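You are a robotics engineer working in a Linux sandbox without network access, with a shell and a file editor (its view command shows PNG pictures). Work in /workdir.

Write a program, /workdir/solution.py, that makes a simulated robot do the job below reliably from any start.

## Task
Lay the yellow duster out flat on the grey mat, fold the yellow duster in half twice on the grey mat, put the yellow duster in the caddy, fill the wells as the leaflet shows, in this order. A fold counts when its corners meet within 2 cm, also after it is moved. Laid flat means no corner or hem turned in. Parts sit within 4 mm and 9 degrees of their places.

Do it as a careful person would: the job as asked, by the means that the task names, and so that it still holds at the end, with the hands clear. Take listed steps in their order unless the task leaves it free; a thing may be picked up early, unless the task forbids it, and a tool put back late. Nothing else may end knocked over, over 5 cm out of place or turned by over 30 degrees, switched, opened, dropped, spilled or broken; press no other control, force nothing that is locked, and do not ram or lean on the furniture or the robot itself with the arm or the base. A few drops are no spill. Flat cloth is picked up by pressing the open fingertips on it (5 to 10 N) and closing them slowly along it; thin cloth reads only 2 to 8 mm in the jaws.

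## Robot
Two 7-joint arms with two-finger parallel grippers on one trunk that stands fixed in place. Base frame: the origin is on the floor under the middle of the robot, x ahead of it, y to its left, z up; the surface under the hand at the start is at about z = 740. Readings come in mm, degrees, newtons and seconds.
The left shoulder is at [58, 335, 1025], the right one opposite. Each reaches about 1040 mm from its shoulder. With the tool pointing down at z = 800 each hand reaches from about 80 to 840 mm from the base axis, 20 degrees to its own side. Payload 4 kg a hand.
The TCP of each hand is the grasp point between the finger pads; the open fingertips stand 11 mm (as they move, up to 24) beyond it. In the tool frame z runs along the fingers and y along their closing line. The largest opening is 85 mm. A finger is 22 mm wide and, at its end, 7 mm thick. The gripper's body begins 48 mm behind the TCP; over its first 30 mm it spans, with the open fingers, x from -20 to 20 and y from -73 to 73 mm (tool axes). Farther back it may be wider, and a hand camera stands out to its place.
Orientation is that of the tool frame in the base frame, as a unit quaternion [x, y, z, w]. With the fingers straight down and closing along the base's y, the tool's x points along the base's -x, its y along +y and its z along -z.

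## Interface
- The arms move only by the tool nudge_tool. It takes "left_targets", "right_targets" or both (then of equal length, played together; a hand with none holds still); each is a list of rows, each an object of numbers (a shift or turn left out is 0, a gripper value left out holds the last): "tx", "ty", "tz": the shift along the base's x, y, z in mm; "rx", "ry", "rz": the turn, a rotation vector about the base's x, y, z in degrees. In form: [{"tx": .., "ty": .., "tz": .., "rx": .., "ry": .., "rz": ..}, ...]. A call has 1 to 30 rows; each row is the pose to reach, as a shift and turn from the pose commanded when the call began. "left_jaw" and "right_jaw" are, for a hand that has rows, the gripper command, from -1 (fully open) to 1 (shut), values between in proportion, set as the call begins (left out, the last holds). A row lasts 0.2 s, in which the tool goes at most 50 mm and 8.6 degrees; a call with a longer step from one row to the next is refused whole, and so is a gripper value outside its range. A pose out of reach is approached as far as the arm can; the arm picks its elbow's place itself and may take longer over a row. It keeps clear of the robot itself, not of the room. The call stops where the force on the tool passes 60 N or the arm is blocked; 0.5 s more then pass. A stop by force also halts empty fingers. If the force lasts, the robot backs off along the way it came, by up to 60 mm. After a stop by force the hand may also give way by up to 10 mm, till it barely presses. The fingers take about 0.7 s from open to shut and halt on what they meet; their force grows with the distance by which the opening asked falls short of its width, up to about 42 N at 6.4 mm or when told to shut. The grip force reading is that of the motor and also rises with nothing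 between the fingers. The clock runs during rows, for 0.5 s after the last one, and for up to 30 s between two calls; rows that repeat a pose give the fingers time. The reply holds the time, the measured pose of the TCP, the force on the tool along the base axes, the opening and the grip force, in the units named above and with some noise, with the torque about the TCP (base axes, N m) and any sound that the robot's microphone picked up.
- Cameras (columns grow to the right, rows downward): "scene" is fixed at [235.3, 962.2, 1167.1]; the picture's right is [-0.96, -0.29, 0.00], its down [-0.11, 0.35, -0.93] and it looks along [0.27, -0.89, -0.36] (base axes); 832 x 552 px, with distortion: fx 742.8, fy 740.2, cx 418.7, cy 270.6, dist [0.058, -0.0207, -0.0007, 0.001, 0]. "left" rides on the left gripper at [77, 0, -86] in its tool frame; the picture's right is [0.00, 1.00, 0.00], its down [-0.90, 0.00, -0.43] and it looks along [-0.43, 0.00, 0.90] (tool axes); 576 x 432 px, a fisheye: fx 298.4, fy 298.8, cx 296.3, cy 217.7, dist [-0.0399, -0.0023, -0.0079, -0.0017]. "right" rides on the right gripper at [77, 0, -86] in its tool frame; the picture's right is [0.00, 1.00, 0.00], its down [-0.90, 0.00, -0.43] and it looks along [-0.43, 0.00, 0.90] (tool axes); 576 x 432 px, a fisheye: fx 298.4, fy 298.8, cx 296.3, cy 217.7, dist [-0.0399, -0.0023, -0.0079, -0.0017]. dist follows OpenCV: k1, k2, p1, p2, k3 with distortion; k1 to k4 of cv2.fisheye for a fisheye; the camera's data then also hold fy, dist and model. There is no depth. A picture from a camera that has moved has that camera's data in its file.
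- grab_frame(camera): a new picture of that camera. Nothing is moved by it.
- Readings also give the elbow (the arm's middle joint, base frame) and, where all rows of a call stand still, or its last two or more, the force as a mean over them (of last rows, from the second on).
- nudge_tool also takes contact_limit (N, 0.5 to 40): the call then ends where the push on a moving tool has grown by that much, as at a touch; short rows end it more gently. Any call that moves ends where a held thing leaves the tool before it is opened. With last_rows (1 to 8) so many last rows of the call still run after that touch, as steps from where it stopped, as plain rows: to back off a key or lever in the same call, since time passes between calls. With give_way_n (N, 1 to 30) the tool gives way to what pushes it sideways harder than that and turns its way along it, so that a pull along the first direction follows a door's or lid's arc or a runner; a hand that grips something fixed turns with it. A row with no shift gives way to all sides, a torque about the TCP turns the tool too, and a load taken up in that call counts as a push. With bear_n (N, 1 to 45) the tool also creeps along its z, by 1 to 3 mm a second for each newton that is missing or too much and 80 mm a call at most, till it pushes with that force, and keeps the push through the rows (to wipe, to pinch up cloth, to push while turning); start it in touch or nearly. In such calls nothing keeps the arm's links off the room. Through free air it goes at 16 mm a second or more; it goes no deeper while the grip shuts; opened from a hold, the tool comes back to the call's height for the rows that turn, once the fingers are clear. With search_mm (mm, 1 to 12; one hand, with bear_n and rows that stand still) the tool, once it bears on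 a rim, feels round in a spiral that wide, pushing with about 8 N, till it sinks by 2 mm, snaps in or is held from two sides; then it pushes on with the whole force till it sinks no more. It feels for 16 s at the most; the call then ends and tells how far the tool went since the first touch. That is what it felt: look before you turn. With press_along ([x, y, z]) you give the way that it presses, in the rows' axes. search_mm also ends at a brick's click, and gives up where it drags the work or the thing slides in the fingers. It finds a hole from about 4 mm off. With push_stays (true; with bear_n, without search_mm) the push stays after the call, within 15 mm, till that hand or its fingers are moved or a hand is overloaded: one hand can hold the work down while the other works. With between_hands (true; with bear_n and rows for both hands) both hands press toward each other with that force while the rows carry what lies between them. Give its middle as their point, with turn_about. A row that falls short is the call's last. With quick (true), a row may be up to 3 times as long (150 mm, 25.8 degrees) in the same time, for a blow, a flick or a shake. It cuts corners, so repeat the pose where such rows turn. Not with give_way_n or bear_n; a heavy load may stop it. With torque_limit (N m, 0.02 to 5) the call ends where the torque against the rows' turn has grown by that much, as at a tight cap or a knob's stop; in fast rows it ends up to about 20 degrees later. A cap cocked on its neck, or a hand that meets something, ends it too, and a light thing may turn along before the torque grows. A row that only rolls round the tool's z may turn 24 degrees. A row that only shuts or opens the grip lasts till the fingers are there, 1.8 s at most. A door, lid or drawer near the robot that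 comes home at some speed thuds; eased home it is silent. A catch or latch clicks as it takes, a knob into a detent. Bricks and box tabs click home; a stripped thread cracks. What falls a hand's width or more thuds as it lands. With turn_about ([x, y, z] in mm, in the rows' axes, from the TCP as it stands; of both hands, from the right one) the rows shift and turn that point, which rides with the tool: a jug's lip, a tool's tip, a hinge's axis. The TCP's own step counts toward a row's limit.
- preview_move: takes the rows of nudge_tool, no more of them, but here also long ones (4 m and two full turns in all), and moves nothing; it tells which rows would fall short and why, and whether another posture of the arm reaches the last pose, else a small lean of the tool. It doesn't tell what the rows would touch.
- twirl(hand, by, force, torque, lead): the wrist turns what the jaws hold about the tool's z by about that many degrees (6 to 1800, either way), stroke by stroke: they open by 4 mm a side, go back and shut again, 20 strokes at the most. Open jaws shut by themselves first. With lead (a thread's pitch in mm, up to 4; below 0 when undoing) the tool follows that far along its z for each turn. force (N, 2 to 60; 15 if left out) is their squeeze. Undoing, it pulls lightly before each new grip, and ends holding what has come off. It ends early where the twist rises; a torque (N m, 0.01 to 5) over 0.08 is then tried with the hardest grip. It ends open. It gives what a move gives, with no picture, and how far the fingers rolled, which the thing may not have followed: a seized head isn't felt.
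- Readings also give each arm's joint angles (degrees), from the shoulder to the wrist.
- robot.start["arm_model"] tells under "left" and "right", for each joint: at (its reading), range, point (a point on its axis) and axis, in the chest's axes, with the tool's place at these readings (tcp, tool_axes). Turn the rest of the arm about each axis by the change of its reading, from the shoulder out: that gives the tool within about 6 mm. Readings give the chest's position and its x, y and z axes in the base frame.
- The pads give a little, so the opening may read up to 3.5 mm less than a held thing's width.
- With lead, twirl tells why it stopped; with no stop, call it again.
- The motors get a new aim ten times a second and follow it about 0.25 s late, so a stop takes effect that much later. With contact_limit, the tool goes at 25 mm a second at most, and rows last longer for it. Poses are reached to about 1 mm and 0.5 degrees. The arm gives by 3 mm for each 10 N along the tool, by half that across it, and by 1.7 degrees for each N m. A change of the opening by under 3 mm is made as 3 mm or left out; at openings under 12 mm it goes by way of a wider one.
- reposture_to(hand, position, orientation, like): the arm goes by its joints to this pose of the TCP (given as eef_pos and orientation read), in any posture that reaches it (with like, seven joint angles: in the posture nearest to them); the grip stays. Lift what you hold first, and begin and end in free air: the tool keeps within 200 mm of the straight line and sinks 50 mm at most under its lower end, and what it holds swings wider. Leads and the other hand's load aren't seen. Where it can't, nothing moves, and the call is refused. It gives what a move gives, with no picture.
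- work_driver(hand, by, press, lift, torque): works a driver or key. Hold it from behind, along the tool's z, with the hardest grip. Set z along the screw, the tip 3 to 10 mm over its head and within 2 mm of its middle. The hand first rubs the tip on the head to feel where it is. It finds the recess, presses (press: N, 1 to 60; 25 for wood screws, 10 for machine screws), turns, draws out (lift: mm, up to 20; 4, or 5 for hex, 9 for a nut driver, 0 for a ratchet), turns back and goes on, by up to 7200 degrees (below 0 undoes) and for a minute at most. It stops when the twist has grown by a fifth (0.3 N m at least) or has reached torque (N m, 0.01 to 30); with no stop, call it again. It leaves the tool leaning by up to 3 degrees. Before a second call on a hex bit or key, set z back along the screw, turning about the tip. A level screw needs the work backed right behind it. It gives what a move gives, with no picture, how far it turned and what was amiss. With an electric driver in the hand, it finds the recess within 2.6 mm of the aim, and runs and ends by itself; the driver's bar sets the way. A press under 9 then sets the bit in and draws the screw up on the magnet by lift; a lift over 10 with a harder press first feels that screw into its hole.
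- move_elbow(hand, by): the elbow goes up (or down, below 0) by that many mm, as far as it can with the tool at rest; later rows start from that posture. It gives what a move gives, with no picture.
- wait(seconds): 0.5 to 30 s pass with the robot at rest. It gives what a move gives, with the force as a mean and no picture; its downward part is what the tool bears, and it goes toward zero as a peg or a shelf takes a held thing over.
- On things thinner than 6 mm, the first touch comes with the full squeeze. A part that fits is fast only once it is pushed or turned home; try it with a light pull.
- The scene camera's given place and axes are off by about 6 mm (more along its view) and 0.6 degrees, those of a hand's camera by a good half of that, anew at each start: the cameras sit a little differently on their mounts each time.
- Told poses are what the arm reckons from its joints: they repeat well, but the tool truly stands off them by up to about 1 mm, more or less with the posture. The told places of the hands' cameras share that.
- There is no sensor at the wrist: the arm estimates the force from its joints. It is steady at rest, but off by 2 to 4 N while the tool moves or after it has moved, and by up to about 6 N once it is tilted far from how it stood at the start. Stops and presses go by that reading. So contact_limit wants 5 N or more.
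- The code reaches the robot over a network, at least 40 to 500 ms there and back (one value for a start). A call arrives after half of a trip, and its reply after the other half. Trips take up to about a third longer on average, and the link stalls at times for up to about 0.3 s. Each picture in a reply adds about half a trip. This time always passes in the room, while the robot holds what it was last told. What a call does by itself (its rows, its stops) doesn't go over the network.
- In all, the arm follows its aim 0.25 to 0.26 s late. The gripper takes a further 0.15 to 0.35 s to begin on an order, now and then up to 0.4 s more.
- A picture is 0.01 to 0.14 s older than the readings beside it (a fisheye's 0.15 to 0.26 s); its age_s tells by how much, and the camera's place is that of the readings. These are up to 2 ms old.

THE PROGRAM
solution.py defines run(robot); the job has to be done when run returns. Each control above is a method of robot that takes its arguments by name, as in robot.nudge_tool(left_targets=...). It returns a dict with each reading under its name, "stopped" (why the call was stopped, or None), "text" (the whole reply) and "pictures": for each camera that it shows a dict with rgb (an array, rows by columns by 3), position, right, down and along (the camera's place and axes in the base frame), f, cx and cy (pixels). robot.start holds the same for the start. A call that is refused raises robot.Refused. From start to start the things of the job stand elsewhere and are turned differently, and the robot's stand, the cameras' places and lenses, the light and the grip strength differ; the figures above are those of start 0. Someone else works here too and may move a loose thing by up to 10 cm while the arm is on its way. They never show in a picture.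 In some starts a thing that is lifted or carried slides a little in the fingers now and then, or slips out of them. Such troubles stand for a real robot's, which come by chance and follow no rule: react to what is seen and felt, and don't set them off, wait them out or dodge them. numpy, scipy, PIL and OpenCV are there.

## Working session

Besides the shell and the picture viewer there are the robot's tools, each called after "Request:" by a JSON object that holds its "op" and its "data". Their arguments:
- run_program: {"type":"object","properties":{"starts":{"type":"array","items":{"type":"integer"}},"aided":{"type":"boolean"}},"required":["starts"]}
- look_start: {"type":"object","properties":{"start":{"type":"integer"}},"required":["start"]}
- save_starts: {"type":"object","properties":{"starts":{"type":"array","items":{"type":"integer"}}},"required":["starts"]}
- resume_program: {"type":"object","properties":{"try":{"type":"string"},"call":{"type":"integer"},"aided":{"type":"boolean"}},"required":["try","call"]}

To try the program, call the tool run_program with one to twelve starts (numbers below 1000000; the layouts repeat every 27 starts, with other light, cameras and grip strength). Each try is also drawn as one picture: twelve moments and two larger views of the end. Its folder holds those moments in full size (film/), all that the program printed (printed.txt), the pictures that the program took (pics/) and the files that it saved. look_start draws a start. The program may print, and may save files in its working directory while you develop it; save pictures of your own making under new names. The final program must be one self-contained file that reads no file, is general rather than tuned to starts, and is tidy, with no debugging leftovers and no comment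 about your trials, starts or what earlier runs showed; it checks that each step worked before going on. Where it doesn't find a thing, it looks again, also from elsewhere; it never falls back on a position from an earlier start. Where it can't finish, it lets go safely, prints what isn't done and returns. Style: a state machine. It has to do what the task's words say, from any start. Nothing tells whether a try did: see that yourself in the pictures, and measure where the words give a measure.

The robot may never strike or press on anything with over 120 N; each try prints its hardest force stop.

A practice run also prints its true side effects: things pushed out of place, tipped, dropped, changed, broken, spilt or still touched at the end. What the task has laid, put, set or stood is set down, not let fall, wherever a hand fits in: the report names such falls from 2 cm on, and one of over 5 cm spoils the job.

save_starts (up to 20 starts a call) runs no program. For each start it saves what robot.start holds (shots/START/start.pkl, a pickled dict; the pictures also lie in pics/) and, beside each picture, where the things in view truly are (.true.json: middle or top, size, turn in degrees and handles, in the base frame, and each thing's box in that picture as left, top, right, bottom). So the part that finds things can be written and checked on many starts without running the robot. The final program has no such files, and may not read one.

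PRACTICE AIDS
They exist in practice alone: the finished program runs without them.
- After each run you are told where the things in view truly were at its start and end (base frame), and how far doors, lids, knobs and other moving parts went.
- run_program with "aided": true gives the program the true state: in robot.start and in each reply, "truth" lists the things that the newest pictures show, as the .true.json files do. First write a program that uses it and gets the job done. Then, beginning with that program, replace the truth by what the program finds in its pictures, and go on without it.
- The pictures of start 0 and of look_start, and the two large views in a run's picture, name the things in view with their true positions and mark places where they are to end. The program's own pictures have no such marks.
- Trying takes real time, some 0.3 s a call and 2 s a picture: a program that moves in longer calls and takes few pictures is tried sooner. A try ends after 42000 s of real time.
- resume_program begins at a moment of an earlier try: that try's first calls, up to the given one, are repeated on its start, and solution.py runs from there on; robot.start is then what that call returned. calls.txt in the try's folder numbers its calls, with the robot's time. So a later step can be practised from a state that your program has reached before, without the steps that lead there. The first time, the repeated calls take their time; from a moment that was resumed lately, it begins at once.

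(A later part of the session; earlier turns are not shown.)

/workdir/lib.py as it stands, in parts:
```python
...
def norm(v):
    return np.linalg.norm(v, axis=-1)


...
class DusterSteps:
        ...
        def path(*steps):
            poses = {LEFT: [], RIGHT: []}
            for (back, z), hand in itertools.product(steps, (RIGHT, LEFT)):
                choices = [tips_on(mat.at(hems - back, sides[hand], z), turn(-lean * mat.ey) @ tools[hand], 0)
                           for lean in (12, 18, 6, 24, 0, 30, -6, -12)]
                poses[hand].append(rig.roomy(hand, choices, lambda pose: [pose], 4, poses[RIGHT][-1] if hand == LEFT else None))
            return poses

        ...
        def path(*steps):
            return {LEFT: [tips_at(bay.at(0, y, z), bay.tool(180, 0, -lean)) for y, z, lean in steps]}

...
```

Request:
{"op": "run_program", "data": {"starts": [703,705,707,709,711,713,715,717,719,721,723,725], "aided": false}}

```text
start 703: the program ran to its end; ended at 927 s after 404 calls; force stops 0; side effects: none; picture: runs/124_start703/film.png
truly, at the start (base frame, mm): yellow duster middle [610.0, -315.0, 741.0], its own corners [[811.0, -407.0, 741.0], [704.0, -124.0, 742.0], [419.0, -227.0, 741.0], [527.0, -496.0, 724.0]], 100% lying open; grey mat top [445.0, -8.0, 744.0], turned -94.0 degrees; caddy top [381.0, 320.0, 746.0], turned -90.0 degrees; caddy middle [430.0, 320.0, 755.0], turned -90.0 degrees; silver paint bottle middle [367.0, 637.0, 755.0], turned 178.0 degrees; gold paint bottle middle [548.0, 549.0, 783.0], turned -95.0 degrees; black paint bottle middle [460.0, 585.0, 783.0], turned 9.0 degrees; white glue bottle middle [543.0, 485.0, 792.0], turned -95.0 degrees; red paint dauber middle [366.0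, 445.0, 766.0], turned -9.0 degrees; blue paint dauber middle [396.0, 503.0, 776.0], turned 39.0 degrees; green paint dauber middle [268.0, 599.0, 751.0], turned 86.0 degrees; orange paint dauber middle [386.0, 561.0, 776.0], turned -119.0 degrees; grey mat middle [445.0, -8.0, 742.0], turned -94.0 degrees; bottle board middle [441.0, 526.0, 743.0], turned -95.0 degrees; caddy leaflet middle [762.0, 304.0, 873.0], turned -89.0 degrees; red painting t-shirt middle [669.0, 887.0, 772.0], its own corners (two of the hem, then the upper outer ends) [[664.0, 966.0, 741.0], [674.0, 894.0, 741.0], [571.0, 838.0, 741.0], [746.0, 942.0, 741.0]], the middle of its top edge [647.0, 804.0, 745.0], 21% lying open
truly, at the end (base frame, mm): yellow duster middle [382.0, 312.0, 749.0], its own corners [[458.0, 250.0, 748.0], [448.0, 224.0, 747.0], [447.0, 233.0, 756.0], [454.0, 255.0, 747.0]], 28% lying open; grey mat top [446.0, -10.0, 744.0], turned -93.0 degrees; caddy top [381.0, 320.0, 746.0], turned -90.0 degrees; caddy middle [430.0, 320.0, 755.0], turned -90.0 degrees; silver paint bottle middle [558.0, 393.0, 783.0], turned -177.0 degrees; gold paint bottle middle [557.0, 345.0, 783.0], turned -50.0 degrees; black paint bottle middle [558.0, 297.0, 783.0], turned 114.0 degrees; white glue bottle middle [559.0, 249.0, 792.0], turned 10.0 degrees; red paint dauber middle [506.0, 391.0, 776.0], turned 39.0 degrees; blue paint dauber middle [506.0, 345.0, 776.0], turned 24.0 degrees; green paint dauber middle [506.0, 297.0, 776.0], turned -18.0 degrees; orange paint dauber middle [506.0, 249.0, 776.0], turned -74.0 degrees; bottle board middle [441.0, 526.0, 743.0], turned -95.0 degrees; grey mat middle [446.0, -10.0, 742.0], turned -93.0 degrees; caddy leaflet middle [762.0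, 304.0, 873.0], turned -89.0 degrees
All done.

start 705: the program ran to its end; ended at 1061 s after 493 calls; force stops 0; side effects: none; picture: runs/124_start705/film.png
truly, at the start (base frame, mm): yellow duster middle [668.0, -354.0, 741.0], its own corners [[882.0, -410.0, 741.0], [727.0, -150.0, 742.0], [465.0, -300.0, 741.0], [616.0, -549.0, 727.0]], 100% lying open; grey mat top [488.0, -52.0, 744.0], turned -92.0 degrees; caddy top [438.0, 261.0, 746.0], turned -87.0 degrees; caddy middle [487.0, 264.0, 755.0], turned -87.0 degrees; silver paint bottle middle [381.0, 506.0, 783.0], turned -108.0 degrees; gold paint bottle middle [593.0, 572.0, 755.0], turned 179.0 degrees; black paint bottle middle [662.0, 438.0, 755.0], turned 93.0 degrees; white glue bottle middle [572.0, 455.0, 792.0], turned -84.0 degrees; red paint dauber middle [290.0, 506.0, 751.0], turned -89.0 degrees; blue paint dauber middle [506.0, 497.0, 776.0], turned -174.0 degrees; green paint dauber middle [305.0, 419.0, 751.0], turned 90.0 degrees; orange paint dauber middle [528.0, 586.0, 751.0], turned 178.0 degrees; bottle board middle [480.0, 470.0, 743.0], turned -90.0 degrees; grey mat middle [488.0, -52.0, 742.0], turned -92.0 degrees; caddy leaflet middle [822.0, 271.0, 873.0], turned -100.0 degrees
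truly, at the end (base frame, mm): yellow duster middle [437.0, 267.0, 749.0], its own corners [[510.0, 191.0, 748.0], [511.0, 198.0, 749.0], [510.0, 202.0, 757.0], [504.0, 197.0, 747.0]], 27% lying open; grey mat top [489.0, -52.0, 744.0], turned -92.0 degrees; caddy top [438.0, 262.0, 746.0], turned -87.0 degrees; caddy middle [487.0, 265.0, 755.0], turned -87.0 degrees; silver paint bottle middle [612.0, 344.0, 783.0], turned -108.0 degrees; gold paint bottle middle [614.0, 296.0, 783.0], turned -146.0 degrees; black paint bottle middle [616.0, 249.0, 783.0], turned -1.0 degrees; white glue bottle middle [620.0, 201.0, 792.0], turned 6.0 degrees; red paint dauber middle [558.0, 341.0, 776.0], turned -101.0 degrees; blue paint dauber middle [562.0, 294.0, 776.0], turned -23.0 degrees; green paint dauber middle [564.0, 246.0, 776.0], turned -107.0 degrees; orange paint dauber middle [568.0, 198.0, 776.0], turned -167.0 degrees; bottle board middle [480.0, 470.0, 743.0], turned -90.0 degrees; grey mat middle [489.0, -52.0, 742.0], turned -92.0 degrees; caddy leaflet middle [822.0, 271.0, 873.0], turned -100.0 degrees
fetch: a move was stopped: stopped in row 5 (left hand): the held thing left the tool; the commanded pose is now the measured one
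insert: a move was stopped: stopped in row 11 (left hand): the held thing left the tool; the commanded pose is now the measured one
fetch: the hand does not hold the red dauber
All done.

start 707: the program ran to its end; ended at 811 s after 362 calls; force stops 0; side effects: none; picture: runs/124_start707/film.png
truly, at the start (base frame, mm): yellow duster middle [663.0, -317.0, 741.0], its own corners [[849.0, -437.0, 741.0], [784.0, -142.0, 742.0], [486.0, -201.0, 741.0], [551.0, -496.0, 737.0]], 100% lying open; grey mat top [533.0, -8.0, 744.0], turned -90.0 degrees; caddy top [499.0, 313.0, 746.0], turned -87.0 degrees; caddy middle [548.0, 316.0, 755.0], turned -87.0 degrees; silver paint bottle middle [499.0, 631.0, 755.0], turned -2.0 degrees; gold paint bottle middle [613.0, 535.0, 783.0], turned -123.0 degrees; black paint bottle middle [568.0, 466.0, 783.0], turned 18.0 degrees; white glue bottle middle [656.0, 466.0, 792.0], turned 77.0 degrees; red paint dauber middle [564.0, 521.0, 776.0], turned 51.0 degrees; blue paint dauber middle [422.0, 580.0, 776.0], turned 170.0 degrees; green paint dauber middle [491.0, 473.0, 776.0], turned 153.0 degrees; orange paint dauber middle [350.0, 482.0, 751.0], turned -84.0 degrees; bottle board middle [530.0, 520.0, 743.0], turned -90.0 degrees; grey mat middle [533.0, -8.0, 742.0], turned -90.0 degrees; caddy leaflet middle [830.0, 340.0, 873.0], turned -90.0 degrees
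truly, at the end (base frame, mm): yellow duster middle [500.0, 317.0, 749.0], its own corners [[578.0, 244.0, 748.0], [576.0, 251.0, 749.0], [575.0, 256.0, 759.0], [573.0, 248.0, 747.0]], 26% lying open; grey mat top [533.0, -8.0, 744.0], turned -90.0 degrees; caddy top [499.0, 314.0, 746.0], turned -87.0 degrees; caddy middle [548.0, 316.0, 755.0], turned -87.0 degrees; silver paint bottle middle [673.0, 395.0, 783.0], turned -156.0 degrees; gold paint bottle middle [675.0, 347.0, 783.0], turned -33.0 degrees; black paint bottle middle [677.0, 299.0, 783.0], turned 63.0 degrees; white glue bottle middle [680.0, 251.0, 792.0], turned 122.0 degrees; red paint dauber middle [621.0, 391.0, 776.0], turned 51.0 degrees; blue paint dauber middle [623.0, 345.0, 776.0], turned -40.0 degrees; green paint dauber middle [624.0, 295.0, 776.0], turned -57.0 degrees; orange paint dauber middle [627.0, 249.0, 776.0], turned 177.0 degrees; bottle board middle [530.0, 520.0, 743.0], turned -90.0 degrees; grey mat middle [533.0, -8.0, 742.0], turned -90.0 degrees; caddy leaflet middle [830.0, 340.0, 873.0], turned -90.0 degrees
All done.

start 709: the program ran to its end; ended at 854 s after 421 calls; force stops 0; side effects: none; picture: runs/124_start709/film.png
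truly, at the start (base frame, mm): yellow duster middle [687.0, -351.0, 741.0], its own corners [[878.0, -463.0, 741.0], [801.0, -171.0, 742.0], [506.0, -242.0, 741.0], [583.0, -535.0, 740.0]], 100% lying open; grey mat top [482.0, -50.0, 744.0], turned -92.0 degrees; caddy top [437.0, 276.0, 746.0], turned -91.0 degrees; caddy middle [486.0, 275.0, 755.0], turned -91.0 degrees; silver paint bottle middle [515.0, 438.0, 783.0], turned -90.0 degrees; gold paint bottle middle [584.0, 473.0, 783.0], turned -135.0 degrees; black paint bottle middle [482.0, 582.0, 755.0], turned -178.0 degrees; white glue bottle middle [464.0, 429.0, 792.0], turned 159.0 degrees; red paint dauber middle [337.0, 417.0, 776.0], turned -123.0 degrees; blue paint dauber middle [340.0, 508.0, 776.0], turned 118.0 degrees; green paint dauber middle [662.0, 419.0, 751.0], turned 90.0 degrees; orange paint dauber middle [402.0, 527.0, 776.0], turned 140.0 degrees; grey mat middle [482.0, -50.0, 742.0], turned -92.0 degrees; bottle board middle [480.0, 470.0, 743.0], turned -90.0 degrees
truly, at the end (base frame, mm): yellow duster middle [439.0, 287.0, 749.0], its own corners [[507.0, 201.0, 749.0], [501.0, 206.0, 749.0], [502.0, 214.0, 757.0], [501.0, 209.0, 747.0]], 27% lying open; grey mat top [483.0, -50.0, 744.0], turned -92.0 degrees; caddy top [437.0, 276.0, 746.0], turned -91.0 degrees; caddy middle [486.0, 275.0, 755.0], turned -91.0 degrees; silver paint bottle middle [616.0, 344.0, 783.0], turned -95.0 degrees; gold paint bottle middle [614.0, 295.0, 783.0], turned 17.0 degrees; black paint bottle middle [614.0, 249.0, 783.0], turned -132.0 degrees; white glue bottle middle [612.0, 199.0, 792.0], turned -100.0 degrees; red paint dauber middle [564.0, 345.0, 776.0], turned -123.0 degrees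; blue paint dauber middle [563.0, 298.0, 776.0], turned 148.0 degrees; green paint dauber middle [562.0, 249.0, 776.0], turned 87.0 degrees; orange paint dauber middle [561.0, 201.0, 776.0], turned 170.0 degrees; bottle board middle [480.0, 470.0, 743.0], turned -90.0 degrees; grey mat middle [483.0, -50.0, 742.0], turned -92.0 degrees; caddy leaflet middle [795.0, 300.0, 873.0], turned -88.0 degrees
insert: a move was stopped: stopped in row 4 (left hand): the held thing left the tool; the commanded pose is now the measured one
fetch: a move was stopped: stopped in row 7 (left hand): the held thing left the tool; the commanded pose is now the measured one
fetch: a move was stopped: stopped in row 8 (left hand): the held thing left the tool; the commanded pose is now the measured one
All done.

start 711: the program ran to its end; ended at 842 s after 366 calls; force stops 0; side effects: none; picture: runs/124_start711/film.png
truly, at the start (base frame, mm): yellow duster middle [714.0, -508.0, 741.0], its own corners [[901.0, -626.0, 741.0], [831.0, -332.0, 742.0], [535.0, -398.0, 741.0], [627.0, -639.0, 768.0]], 100% lying open; grey mat top [588.0, -142.0, 744.0], turned -90.0 degrees; caddy top [539.0, 159.0, 746.0], turned -90.0 degrees; caddy middle [588.0, 159.0, 755.0], turned -90.0 degrees; silver paint bottle middle [627.0, 378.0, 783.0], turned 75.0 degrees; gold paint bottle middle [518.0, 357.0, 783.0], turned -142.0 degrees; black paint bottle middle [614.0, 430.0, 783.0], turned 176.0 degrees; white glue bottle middle [695.0, 343.0, 792.0], turned 29.0 degrees; red paint dauber middle [422.0, 399.0, 751.0], turned 85.0 degrees; blue paint dauber middle [469.0, 442.0, 776.0], turned 94.0 degrees; green paint dauber middle [737.0, 434.0, 770.0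], turned 46.0 degrees; orange paint dauber middle [625.0, 327.0, 776.0], turned -13.0 degrees; grey mat middle [588.0, -142.0, 742.0], turned -90.0 degrees
truly, at the end (base frame, mm): yellow duster middle [535.0, 165.0, 749.0], its own corners [[600.0, 82.0, 747.0], [603.0, 91.0, 748.0], [604.0, 96.0, 759.0], [600.0, 93.0, 747.0]], 27% lying open; grey mat top [588.0, -142.0, 744.0], turned -90.0 degrees; caddy top [540.0, 159.0, 746.0], turned -90.0 degrees; caddy middle [589.0, 159.0, 755.0], turned -90.0 degrees; silver paint bottle middle [716.0, 232.0, 783.0], turned 75.0 degrees; gold paint bottle middle [716.0, 184.0, 783.0], turned -52.0 degrees; black paint bottle middle [716.0, 136.0, 783.0], turned -94.0 degrees; white glue bottle middle [717.0, 89.0, 792.0], turned 44.0 degrees; red paint dauber middle [666.0, 232.0, 776.0], turned -155.0 degrees; blue paint dauber middle [666.0, 184.0, 776.0], turned 124.0 degrees; green paint dauber middle [663.0, 136.0, 776.0], turned 106.0 degrees; orange paint dauber middle [665.0, 89.0, 776.0], turned 31.0 degrees; bottle board middle [598.0, 376.0, 743.0], turned -99.0 degrees; grey mat middle [588.0, -142.0, 742.0], turned -90.0 degrees; caddy leaflet middle [903.0, 185.0, 873.0], turned -90.0 degrees
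fetch: the silver paint is not where it was seen
All done.

start 713: the program ran to its end; ended at 727 s after 318 calls; force stops 0; side effects: none; picture: runs/124_start713/film.png
truly, at the start (base frame, mm): yellow duster middle [735.0, -456.0, 741.0], its own corners [[940.0, -537.0, 741.0], [815.0, -262.0, 742.0], [538.0, -385.0, 741.0], [680.0, -541.0, 749.0]], 98% lying open; grey mat top [595.0, -101.0, 744.0], turned -86.0 degrees; caddy top [531.0, 220.0, 746.0], turned -90.0 degrees; caddy middle [580.0, 220.0, 755.0], turned -90.0 degrees; silver paint bottle middle [399.0, 395.0, 755.0], turned -94.0 degrees; gold paint bottle middle [690.0, 476.0, 783.0], turned -159.0 degrees; black paint bottle middle [716.0, 368.0, 783.0], turned -123.0 degrees; white glue bottle middle [648.0, 557.0, 757.0], turned -7.0 degrees; red paint dauber middle [423.0, 445.0, 770.0], turned -60.0 degrees; blue paint dauber middle [628.0, 443.0, 776.0], turned 170.0 degrees; green paint dauber middle [520.0, 338.0, 769.0], turned 103.0 degrees; orange paint dauber middle [580.0, 337.0, 770.0], turned 56.0 degrees; bottle board middle [595.0, 421.0, 743.0], turned -93.0 degrees; grey mat middle [595.0, -101.0, 742.0], turned -86.0 degrees
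truly, at the end (base frame, mm): yellow duster middle [526.0, 226.0, 749.0], its own corners [[598.0, 143.0, 747.0], [594.0, 150.0, 749.0], [589.0, 154.0, 758.0], [593.0, 152.0, 747.0]], 26% lying open; grey mat top [595.0, -101.0, 744.0], turned -86.0 degrees; caddy top [531.0, 220.0, 746.0], turned -90.0 degrees; caddy middle [580.0, 220.0, 755.0], turned -90.0 degrees; silver paint bottle middle [709.0, 292.0, 783.0], turned 42.0 degrees; gold paint bottle middle [709.0, 245.0, 783.0], turned -52.0 degrees; black paint bottle middle [708.0, 195.0, 783.0], turned -18.0 degrees; white glue bottle middle [708.0, 148.0, 792.0], turned -36.0 degrees; red paint dauber middle [656.0, 291.0, 776.0], turned -60.0 degrees; blue paint dauber middle [657.0, 245.0, 776.0], turned -159.0 degrees; green paint dauber middle [656.0, 196.0, 776.0], turned -136.0 degrees; orange paint dauber middle [656.0, 148.0, 776.0], turned -162.0 degrees; bottle board middle [595.0, 421.0, 743.0], turned -93.0 degrees; grey mat middle [595.0, -101.0, 742.0], turned -86.0 degrees; caddy leaflet middle [908.0, 171.0, 873.0], turned -87.0 degrees
All done.

start 715: the program ran to its end; ended at 740 s after 338 calls; force stops 0; side effects: none; picture: runs/124_start715/film.png
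truly, at the start (base frame, mm): yellow duster middle [786.0, -355.0, 740.0], its own corners [[957.0, -493.0, 739.0], [924.0, -192.0, 742.0], [622.0, -225.0, 741.0], [667.0, -493.0, 704.0]], 100% lying open; grey mat top [592.0, -7.0, 744.0], turned -94.0 degrees; caddy top [560.0, 335.0, 746.0], turned -90.0 degrees; caddy middle [609.0, 335.0, 755.0], turned -90.0 degrees; silver paint bottle middle [532.0, 494.0, 783.0], turned 15.0 degrees; gold paint bottle middle [662.0, 578.0, 783.0], turned 151.0 degrees; black paint bottle middle [592.0, 584.0, 783.0], turned -35.0 degrees; white glue bottle middle [680.0, 496.0, 792.0], turned -94.0 degrees; red paint dauber middle [523.0, 599.0, 776.0], turned 41.0 degrees; blue paint dauber middle [754.0, 498.0, 751.0], turned 88.0 degrees; green paint dauber middle [609.0, 486.0, 776.0], turned 121.0 degrees; orange paint dauber middle [455.0, 556.0, 776.0], turned -38.0 degrees; bottle board middle [577.0, 536.0, 743.0], turned -94.0 degrees; grey mat middle [592.0, -7.0, 742.0], turned -94.0 degrees; caddy leaflet middle [924.0, 304.0, 873.0], turned -92.0 degrees
truly, at the end (base frame, mm): yellow duster middle [562.0, 340.0, 749.0], its own corners [[632.0, 258.0, 750.0], [630.0, 262.0, 750.0], [630.0, 272.0, 760.0], [629.0, 268.0, 748.0]], 27% lying open; grey mat top [592.0, -7.0, 744.0], turned -94.0 degrees; caddy top [560.0, 335.0, 746.0], turned -90.0 degrees; caddy middle [609.0, 335.0, 755.0], turned -90.0 degrees; silver paint bottle middle [737.0, 406.0, 783.0], turned 149.0 degrees; gold paint bottle middle [737.0, 358.0, 783.0], turned -133.0 degrees; black paint bottle middle [738.0, 312.0, 783.0], turned -139.0 degrees; white glue bottle middle [738.0, 264.0, 792.0], turned 53.0 degrees; red paint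 dauber middle [686.0, 407.0, 776.0], turned 41.0 degrees; blue paint dauber middle [685.0, 359.0, 776.0], turned 39.0 degrees; green paint dauber middle [685.0, 312.0, 776.0], turned -89.0 degrees; orange paint dauber middle [686.0, 264.0, 776.0], turned 7.0 degrees; bottle board middle [577.0, 536.0, 743.0], turned -94.0 degrees; grey mat middle [592.0, -7.0, 742.0], turned -94.0 degrees; caddy leaflet middle [924.0, 304.0, 873.0], turned -92.0 degrees
All done.

start 717: the program ran to its end; ended at 780 s after 374 calls; force stops 0; side effects: none; picture: runs/124_start717/film.png
truly, at the start (base frame, mm): yellow duster middle [539.0, -368.0, 741.0], its own corners [[748.0, -438.0, 741.0], [611.0, -168.0, 745.0], [339.0, -302.0, 741.0], [476.0, -543.0, 709.0]], 100% lying open; grey mat top [432.0, -71.0, 744.0], turned -90.0 degrees; caddy top [392.0, 263.0, 746.0], turned -91.0 degrees; caddy middle [441.0, 262.0, 755.0], turned -91.0 degrees; silver paint bottle middle [408.0, 580.0, 755.0], turned -2.0 degrees; gold paint bottle middle [551.0, 576.0, 755.0], turned -5.0 degrees; black paint bottle middle [471.0, 590.0, 755.0], turned 178.0 degrees; white glue bottle middle [524.0, 471.0, 792.0], turned -59.0 degrees; red paint dauber middle [610.0, 406.0, 751.0], turned 89.0 degrees; blue paint dauber middle [447.0, 476.0, 776.0], turned -123.0 degrees; green paint dauber middle [341.0, 441.0, 776.0], turned 83.0 degrees; orange paint dauber middle [302.0, 582.0, 751.0], turned -178.0 degrees; bottle board middle [430.0, 470.0, 743.0], turned -90.0 degrees; grey mat middle [432.0, -71.0, 742.0], turned -90.0 degrees; caddy leaflet middle [761.0, 240.0, 873.0], turned -87.0 degrees
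truly, at the end (base frame, mm): yellow duster middle [390.0, 270.0, 751.0], its own corners [[459.0, 192.0, 748.0], [453.0, 196.0, 749.0], [462.0, 201.0, 756.0], [453.0, 193.0, 747.0]], 26% lying open; grey mat top [432.0, -71.0, 744.0], turned -90.0 degrees; caddy top [392.0, 263.0, 746.0], turned -91.0 degrees; caddy middle [441.0, 262.0, 755.0], turned -91.0 degrees; silver paint bottle middle [570.0, 330.0, 783.0], turned 156.0 degrees; gold paint bottle middle [571.0, 284.0, 783.0], turned -27.0 degrees; black paint bottle middle [570.0, 236.0, 783.0], turned -136.0 degrees; white glue bottle middle [567.0, 188.0, 792.0], turned 46.0 degrees; red paint dauber middle [519.0, 333.0, 776.0], turned -63.0 degrees; blue paint dauber middle [519.0, 285.0, 776.0], turned -93.0 degrees; green paint dauber middle [518.0, 237.0, 776.0], turned 83.0 degrees; orange paint dauber middle [516.0, 189.0, 776.0], turned 134.0 degrees; bottle board middle [430.0, 470.0, 743.0], turned -90.0 degrees; grey mat middle [432.0, -71.0, 742.0], turned -90.0 degrees; caddy leaflet middle [761.0, 240.0, 873.0], turned -87.0 degrees
All done.

start 719: the program ran to its end; ended at 667 s after 317 calls; force stops 0; side effects: none; picture: runs/124_start719/film.png
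truly, at the start (base frame, mm): yellow duster middle [662.0, -500.0, 741.0], its own corners [[869.0, -579.0, 741.0], [741.0, -304.0, 742.0], [465.0, -428.0, 741.0], [604.0, -600.0, 746.0]], 100% lying open; grey mat top [495.0, -170.0, 744.0], turned -88.0 degrees; caddy top [431.0, 170.0, 746.0], turned -90.0 degrees; caddy middle [480.0, 170.0, 755.0], turned -90.0 degrees; silver paint bottle middle [516.0, 360.0, 783.0], turned -82.0 degrees; gold paint bottle middle [576.0, 432.0, 783.0], turned -82.0 degrees; black paint bottle middle [488.0, 415.0, 783.0], turned 65.0 degrees; white glue bottle middle [672.0, 373.0, 757.0], turned -59.0 degrees; red paint dauber middle [415.0, 364.0, 776.0], turned -47.0 degrees; blue paint dauber middle [368.0, 405.0, 776.0], turned -82.0 degrees; green paint dauber middle [338.0, 359.0, 776.0], turned -118.0 degrees; orange paint dauber middle [382.0, 318.0, 776.0], turned -78.0 degrees; grey mat middle [495.0, -170.0, 742.0], turned -88.0 degrees; bottle board middle [477.0, 387.0, 743.0], turned -82.0 degrees; caddy leaflet middle [803.0, 181.0, 873.0], turned -88.0 degrees
truly, at the end (base frame, mm): yellow duster middle [428.0, 179.0, 750.0], its own corners [[498.0, 99.0, 747.0], [499.0, 106.0, 749.0], [495.0, 108.0, 759.0], [493.0, 108.0, 747.0]], 26% lying open; grey mat top [496.0, -170.0, 744.0], turned -88.0 degrees; caddy top [431.0, 170.0, 746.0], turned -90.0 degrees; caddy middle [480.0, 170.0, 755.0], turned -90.0 degrees; silver paint bottle middle [609.0, 243.0, 783.0], turned -172.0 degrees; gold paint bottle middle [609.0, 195.0, 783.0], turned 23.0 degrees; black paint bottle middle [609.0, 147.0, 783.0], turned 170.0 degrees; white glue bottle middle [608.0, 100.0, 792.0], turned 15.0 degrees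; red paint dauber middle [557.0, 242.0, 776.0], turned -47.0 degrees; blue paint dauber middle [557.0, 195.0, 776.0], turned -83.0 degrees; green paint dauber middle [557.0, 146.0, 776.0], turned -118.0 degrees; orange paint dauber middle [557.0, 99.0, 776.0], turned -78.0 degrees; bottle board middle [477.0, 387.0, 743.0], turned -82.0 degrees; grey mat middle [496.0, -170.0, 742.0], turned -88.0 degrees; caddy leaflet middle [803.0, 181.0, 873.0], turned -88.0 degrees
All done.

start 721: the program ran to its end; ended at 808 s after 372 calls; force stops 0; side effects: none; picture: runs/124_start721/film.png
truly, at the start (base frame, mm): yellow duster middle [697.0, -361.0, 740.0], its own corners [[893.0, -461.0, 741.0], [796.0, -174.0, 742.0], [508.0, -271.0, 741.0], [620.0, -462.0, 753.0]], 99% lying open; grey mat top [545.0, -10.0, 744.0], turned -91.0 degrees; caddy top [478.0, 308.0, 746.0], turned -91.0 degrees; caddy middle [527.0, 307.0, 755.0], turned -91.0 degrees; silver paint bottle middle [575.0, 460.0, 783.0], turned -141.0 degrees; gold paint bottle middle [688.0, 628.0, 755.0], turned -18.0 degrees; black paint bottle middle [490.0, 525.0, 783.0], turned 73.0 degrees; white glue bottle middle [737.0, 480.0, 757.0], turned 93.0 degrees; red paint dauber middle [538.0, 433.0, 751.0], turned 64.0 degrees; blue paint dauber middle [425.0, 527.0, 776.0], turned -22.0 degrees; green paint dauber middle [632.0, 546.0, 776.0], turned -180.0 degrees; orange paint dauber middle [345.0, 501.0, 751.0], turned -89.0 degrees; grey mat middle [545.0, -10.0, 742.0], turned -91.0 degrees; bottle board middle [530.0, 520.0, 743.0], turned -90.0 degrees; caddy leaflet middle [866.0, 366.0, 873.0], turned -96.0 degrees
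truly, at the end (base frame, mm): yellow duster middle [478.0, 314.0, 749.0], its own corners [[545.0, 229.0, 747.0], [548.0, 240.0, 749.0], [545.0, 243.0, 756.0], [542.0, 240.0, 747.0]], 26% lying open; grey mat top [545.0, -11.0, 744.0], turned -91.0 degrees; caddy top [478.0, 308.0, 746.0], turned -91.0 degrees; caddy middle [527.0, 307.0, 755.0], turned -91.0 degrees; silver paint bottle middle [657.0, 375.0, 783.0], turned -142.0 degrees; gold paint bottle middle [657.0, 328.0, 783.0], turned -76.0 degrees; black paint bottle middle [654.0, 281.0, 783.0], turned 179.0 degrees; white glue bottle middle [654.0, 232.0, 792.0], turned 120.0 degrees; red paint dauber middle [604.0, 377.0, 776.0], turned 72.0 degrees; blue paint dauber middle [604.0, 329.0, 776.0], turned 8.0 degrees; green paint dauber middle [604.0, 281.0, 776.0], turned 150.0 degrees; orange paint dauber middle [602.0, 234.0, 776.0], turned 123.0 degrees; bottle board middle [530.0, 520.0, 743.0], turned -90.0 degrees; grey mat middle [545.0, -11.0, 742.0], turned -91.0 degrees; caddy leaflet middle [866.0, 366.0, 873.0], turned -96.0 degrees
All done.

start 723: the program ran to its end; ended at 757 s after 356 calls; force stops 0; side effects: none; picture: runs/124_start723/film.png
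truly, at the start (base frame, mm): yellow duster middle [807.0, -435.0, 741.0], its own corners [[990.0, -553.0, 741.0], [924.0, -257.0, 742.0], [629.0, -328.0, 741.0], [709.0, -598.0, 719.0]], 100% lying open; grey mat top [588.0, -125.0, 744.0], turned -89.0 degrees; caddy top [518.0, 210.0, 746.0], turned -88.0 degrees; caddy middle [567.0, 211.0, 755.0], turned -88.0 degrees; silver paint bottle middle [618.0, 361.0, 783.0], turned -133.0 degrees; gold paint bottle middle [736.0, 431.0, 777.0], turned 92.0 degrees; black paint bottle middle [607.0, 417.0, 783.0], turned -161.0 degrees; white glue bottle middle [710.0, 378.0, 792.0], turned -159.0 degrees; red paint dauber middle [569.0, 523.0, 751.0], turned 3.0 degrees; blue paint dauber middle [564.0, 462.0, 776.0], turned -2.0 degrees; green paint dauber middle [445.0, 383.0, 776.0], turned 34.0 degrees; orange paint dauber middle [490.0, 330.0, 768.0], turned -102.0 degrees; grey mat middle [588.0, -125.0, 742.0], turned -89.0 degrees; bottle board middle [568.0, 420.0, 743.0], turned -90.0 degrees
truly, at the end (base frame, mm): yellow duster middle [515.0, 184.0, 751.0], its own corners [[579.0, 115.0, 764.0], [572.0, 111.0, 778.0], [581.0, 117.0, 766.0], [582.0, 131.0, 747.0]], 26% lying open; grey mat top [588.0, -125.0, 744.0], turned -89.0 degrees; caddy top [518.0, 210.0, 746.0], turned -88.0 degrees; caddy middle [567.0, 211.0, 755.0], turned -88.0 degrees; silver paint bottle middle [692.0, 287.0, 783.0], turned 121.0 degrees; gold paint bottle middle [693.0, 239.0, 783.0], turned -43.0 degrees; black paint bottle middle [696.0, 192.0, 783.0], turned -71.0 degrees; white glue bottle middle [697.0, 144.0, 792.0], turned -84.0 degrees; red paint dauber middle [642.0, 285.0, 776.0], turned -139.0 degrees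; blue paint dauber middle [643.0, 239.0, 776.0], turned 28.0 degrees; green paint dauber middle [645.0, 190.0, 776.0], turned 3.0 degrees; orange paint dauber middle [645.0, 142.0, 776.0], turned 39.0 degrees; bottle board middle [568.0, 420.0, 743.0], turned -90.0 degrees; grey mat middle [588.0, -125.0, 742.0], turned -89.0 degrees; caddy leaflet middle [917.0, 253.0, 873.0], turned -97.0 degrees
All done.

start 725: the program ran to its end; ended at 775 s after 324 calls; force stops 0; side effects: none; picture: runs/124_start725/film.png
truly, at the start (base frame, mm): yellow duster middle [632.0, -336.0, 740.0], its own corners [[802.0, -477.0, 741.0], [772.0, -176.0, 742.0], [470.0, -201.0, 741.0], [502.0, -495.0, 728.0]], 100% lying open; grey mat top [445.0, 0.0, 744.0], turned -89.0 degrees; caddy top [367.0, 320.0, 746.0], turned -94.0 degrees; caddy middle [416.0, 316.0, 755.0], turned -94.0 degrees; silver paint bottle middle [545.0, 493.0, 783.0], turned 55.0 degrees; gold paint bottle middle [580.0, 569.0, 783.0], turned 25.0 degrees; black paint bottle middle [492.0, 583.0, 783.0], turned 63.0 degrees; white glue bottle middle [335.0, 591.0, 792.0], turned -34.0 degrees; red paint dauber middle [499.0, 516.0, 776.0], turned -180.0 degrees; blue paint dauber middle [430.0, 622.0, 751.0], turned 176.0 degrees; green paint dauber middle [397.0, 551.0, 776.0], turned 179.0 degrees; orange paint dauber middle [272.0, 530.0, 770.0], turned -174.0 degrees; grey mat middle [445.0, 0.0, 742.0], turned -89.0 degrees; bottle board middle [438.0, 525.0, 743.0], turned -95.0 degrees; caddy leaflet middle [766.0, 309.0, 873.0], turned -94.0 degrees
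truly, at the end (base frame, mm): yellow duster middle [367.0, 325.0, 749.0], its own corners [[431.0, 238.0, 747.0], [429.0, 243.0, 749.0], [432.0, 253.0, 756.0], [429.0, 250.0, 747.0]], 26% lying open; grey mat top [445.0, 0.0, 744.0], turned -89.0 degrees; caddy top [368.0, 320.0, 746.0], turned -94.0 degrees; caddy middle [416.0, 316.0, 755.0], turned -94.0 degrees; silver paint bottle middle [549.0, 379.0, 783.0], turned 55.0 degrees; gold paint bottle middle [546.0, 331.0, 783.0], turned 131.0 degrees; black paint bottle middle [542.0, 284.0, 783.0], turned 167.0 degrees; white glue bottle middle [539.0, 236.0, 792.0], turned 71.0 degrees; red paint dauber middle [498.0, 382.0, 776.0], turned -179.0 degrees; blue paint dauber middle [494.0, 336.0, 776.0], turned 123.0 degrees; green paint dauber middle [490.0, 287.0, 776.0], turned -46.0 degrees; orange paint dauber middle [488.0, 239.0, 776.0], turned -174.0 degrees; bottle board middle [438.0, 525.0, 743.0], turned -95.0 degrees; grey mat middle [445.0, 0.0, 742.0], turned -89.0 degrees; caddy leaflet middle [766.0, 309.0, 873.0], turned -94.0 degrees
All done.
```

```bash
cd /workdir; cp solution.py dev/solution_124.py; ls runs/124_start703 runs/124_start703/film; ls runs/124_start703/pics | wc -l; cat runs/124_start703/printed.txt | cut -c1-300; head -5 runs/124_start703/calls.txt | cut -c1-300
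```

```text
runs/124_start703:
calls.txt
film
film.png
pics
printed.txt
solution.py

runs/124_start703/film:
00_0s.png
01_50s.png
02_78s.png
03_121s.png
04_172s.png
05_217s.png
06_304s.png
07_378s.png
08_531s.png
09_733s.png
10_813s.png
11_927s.png
156
All done.
1 10.3 s reposture_to
2 21.5 s reposture_to
3 22.2 s grab_frame
4 27.7 s nudge_tool
5 28.4 s grab_frame
```

View /workdir/runs/124_start703/film.png

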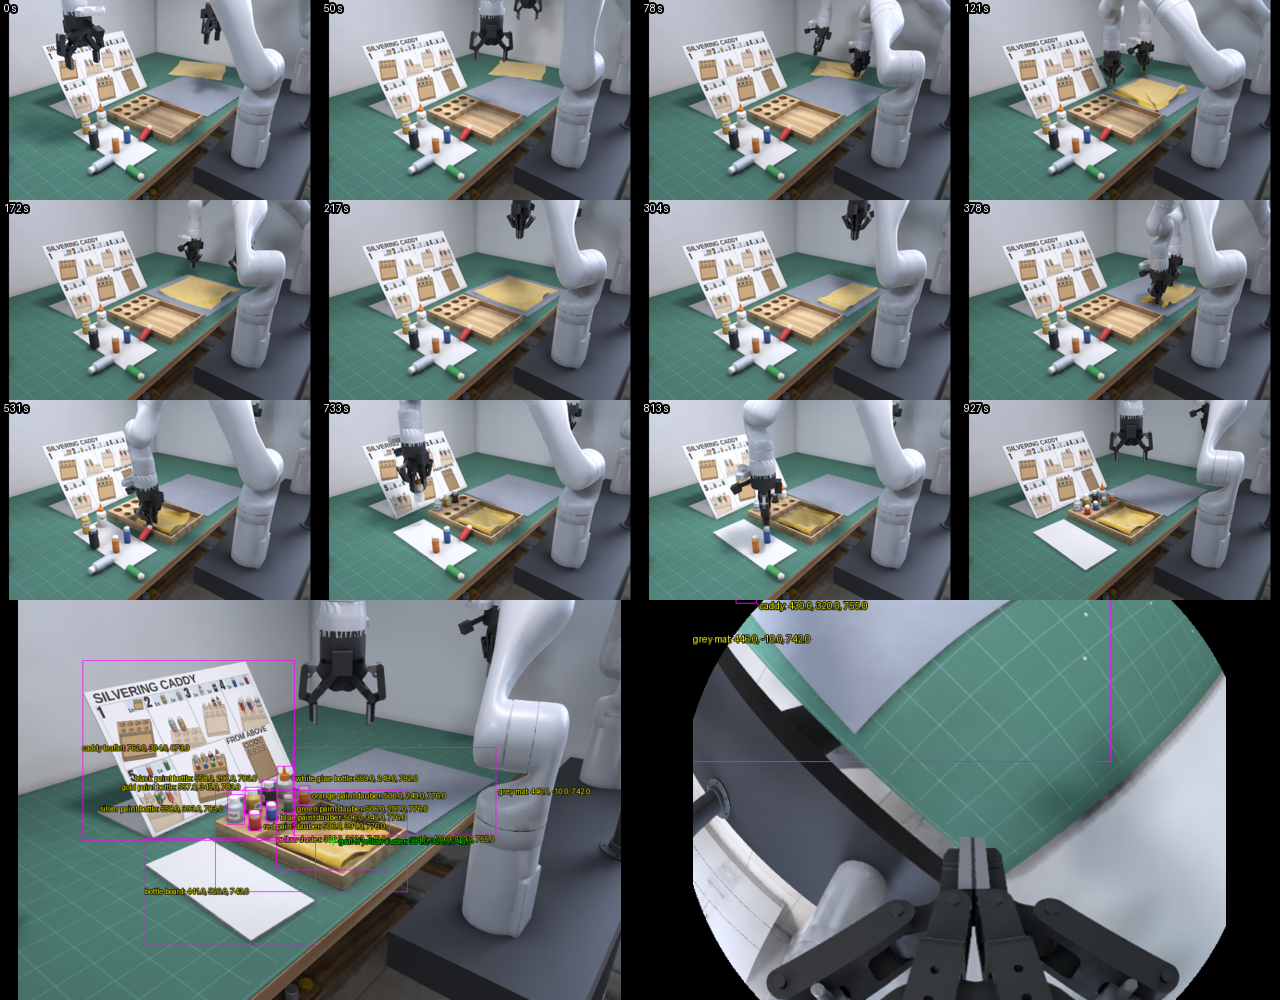

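View /workdir/runs/124_start723/film.png

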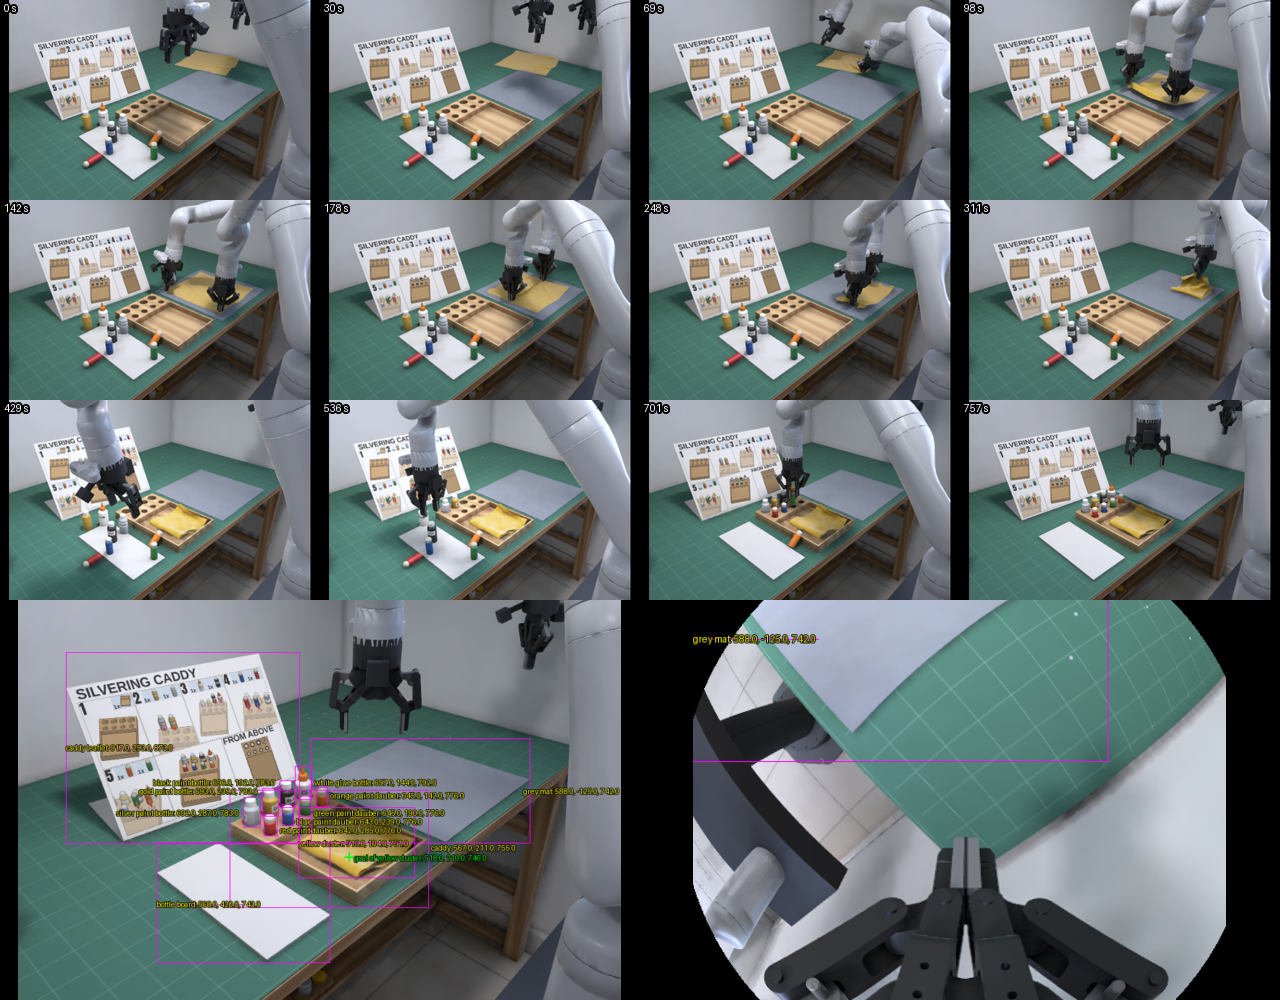

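```bash
cd /workdir; cat > dev/judge.py <<'E'
import numpy as np, itertools
def gaps(d):
    for k,c in d.items():
        c=np.array(c,float); g=max(np.linalg.norm(a-b) for a,b in itertools.combinations(c,2))
        print(k,'max gap %.1f'%g,'OK' if g<=20 else 'FAIL')
def wells(k,cx,cy,yaw,b):
    a=np.radians(yaw+90); ex=np.array([np.cos(a),np.sin(a)]); ey=np.array([-ex[1],ex[0]])
    e=[np.linalg.norm(np.array(p)-([cx,cy]+ex*(127.8,76)[i//4]+ey*(1.5-i%4)*47.75)) for i,p in enumerate(b)]
    print(k,'wells',np.round(e,1))
E
python - <<'E'
exec(open('dev/judge.py').read())
gaps({703:[[458,250,748],[448,224,747],[447,233,756],[454,255,747]],
705:[[510,191,748],[511,198,749],[510,202,757],[504,197,747]],
707:[[578,244,748],[576,251,749],[575,256,759],[573,248,747]],
709:[[507,201,749],[501,206,749],[502,214,757],[501,209,747]],
711:[[600,82,747],[603,91,748],[604,96,759],[600,93,747]],
713:[[598,143,747],[594,150,749],[589,154,758],[593,152,747]],
715:[[632,258,750],[630,262,750],[630,272,760],[629,268,748]],
717:[[459,192,748],[453,196,749],[462,201,756],[453,193,747]],
719:[[498,99,747],[499,106,749],[495,108,759],[493,108,747]],
721:[[545,229,747],[548,240,749],[545,243,756],[542,240,747]],
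723:[[579,115,764],[572,111,778],[581,117,766],[582,131,747]],
725:[[431,238,747],[429,243,749],[432,253,756],[429,250,747]]})
E
ls runs/124_start723/pics | head -80 | tr '\n' ' '; echo; sed -n 1,400p runs/124_start723/calls.txt | awk '{print $1,$2,substr($4,1,4)}' | sed -n 120,200p | tr '\n' ';'
```

```text
703 max gap 31.6 FAIL
705 max gap 14.2 OK
707 max gap 16.6 OK
709 max gap 16.1 OK
711 max gap 18.9 OK
713 max gap 18.0 OK
715 max gap 17.3 OK
717 max gap 15.0 OK
719 max gap 15.3 OK
721 max gap 16.6 OK
723 max gap 38.2 FAIL
725 max gap 17.5 OK
000_left.json 000_left.png 000_right.json 000_right.png 000_scene.json 000_scene.png 005_right.json 005_right.png 008_right.json 008_right.png 012_left.json 012_left.png 015_left.json 015_left.png 019_right.json 019_right.png 024_left.json 024_left.png 038_right.json 038_right.png 061_left.json 061_left.png 063_left.json 063_left.png 066_left.json 066_left.png 076_left.json 076_left.png 078_left.json 078_left.png 081_left.json 081_left.png 090_left.json 090_left.png 093_left.json 093_left.png 095_left.json 095_left.png 129_left.json 129_left.png 132_left.json 132_left.png 134_left.json 134_left.png 136_left.json 136_left.png 137_right.json 137_right.png 200_left.json 200_left.png 218_left.json 218_left.png 220_left.json 220_left.png 222_left.json 222_left.png 240_left.json 240_left.png 249_left.json 249_left.png 251_left.json 251_left.png 253_left.json 253_left.png 255_left.json 255_left.png 257_left.json 257_left.png 259_left.json 259_left.png 262_left.json 262_left.png 264_left.json 264_left.png 266_left.json 266_left.png 269_left.json 269_left.png 282_left.json 282_left.png 
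120 238.6 nudg;121 240.7 nudg;122 242.2 nudg;123 248.3 nudg;124 249.2 nudg;125 250.1 nudg;126 250.9 nudg;127 252.3 nudg;128 253.6 nudg;129 255.3 nudg;130 256.6 nudg;131 257.9 nudg;132 259.8 nudg;133 261.3 nudg;134 262.7 nudg;135 264.4 nudg;136 266.4 nudg;137 272.4 nudg;138 273.3 nudg;139 274.2 nudg;140 275.1 nudg;141 276.5 nudg;142 277.8 nudg;143 279.5 nudg;144 280.8 nudg;145 282.1 nudg;146 283.6 nudg;147 285.1 nudg;148 286.6 nudg;149 288.1 nudg;150 289.4 nudg;151 295.5 nudg;152 296.4 nudg;153 297.3 nudg;154 298.2 nudg;155 299.6 nudg;156 300.9 nudg;157 302.0 nudg;158 304.7 nudg;159 311.4 nudg;160 313.3 nudg;161 314.9 nudg;162 317.4 nudg;163 319.9 nudg;164 321.6 nudg;165 325.7 nudg;166 326.3 grab;167 329.1 nudg;168 331.5 nudg;169 333.1 nudg;170 334.4 nudg;171 335.7 nudg;172 336.8 nudg;173 340.3 nudg;174 341.9 nudg;175 343.2 nudg;176 344.5 nudg;177 345.8 nudg;178 346.9 nudg;179 348.0 nudg;180 351.7 nudg;181 354.6 nudg;182 355.2 grab;183 359.0 nudg;184 359.6 grab;185 363.3 nudg;186 363.9 grab;187 366.6 nudg;188 368.2 nudg;189 369.9 nudg;190 371.2 nudg;191 372.5 nudg;192 373.9 nudg;193 375.4 nudg;194 376.7 nudg;195 378.0 nudg;196 379.5 nudg;197 386.0 nudg;198 388.7 nudg;199 389.8 nudg;200 392.5 nudg;
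```

```bash
cd /workdir; cat > dev/sheet.py <<'E'
import sys,cv2,numpy as np,glob,os
def sheet(d,lo,hi,out='v/a.png',cols=3,scale=0.75):
    fs=[f for f in sorted(glob.glob(d+'/pics/*.png')) if lo<=int(os.path.basename(f)[:3])<=hi]
    ims=[]
    for f in fs:
        im=cv2.resize(cv2.imread(f),(int(576*scale),int(432*scale)),interpolation=cv2.INTER_AREA); cv2.putText(im,os.path.basename(f)[:-4],(4,16),0,0.55,(255,255,255),2); ims.append(im)
    while len(ims)%cols: ims.append(ims[0]*0)
    cv2.imwrite(out,np.vstack([np.hstack(ims[i:i+cols]) for i in range(0,len(ims),cols)]))
if __name__=='__main__': sheet(sys.argv[1],int(sys.argv[2]),int(sys.argv[3]),*(sys.argv[4:5]))
E
python dev/sheet.py runs/124_start723 129 251 v/a.png; ls runs/124_start703/pics/*.png | xargs -n1 basename | head -50 | tr '\n' ' '
```

```text
000_left.png 000_right.png 000_scene.png 005_right.png 008_right.png 012_left.png 015_left.png 019_right.png 024_left.png 038_right.png 056_left.png 058_left.png 061_left.png 071_left.png 074_left.png 076_left.png 086_left.png 088_left.png 090_left.png 100_left.png 110_left.png 112_left.png 114_left.png 123_left.png 126_left.png 128_left.png 156_left.png 158_left.png 160_left.png 163_left.png 164_right.png 173_left.png 175_left.png 177_left.png 179_left.png 180_right.png 190_left.png 192_left.png 195_left.png 197_left.png 198_right.png 254_left.png 269_left.png 271_left.png 273_left.png 293_left.png 301_left.png 303_left.png 305_left.png 308_left.png xargs: basename: terminated by signal 13
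```

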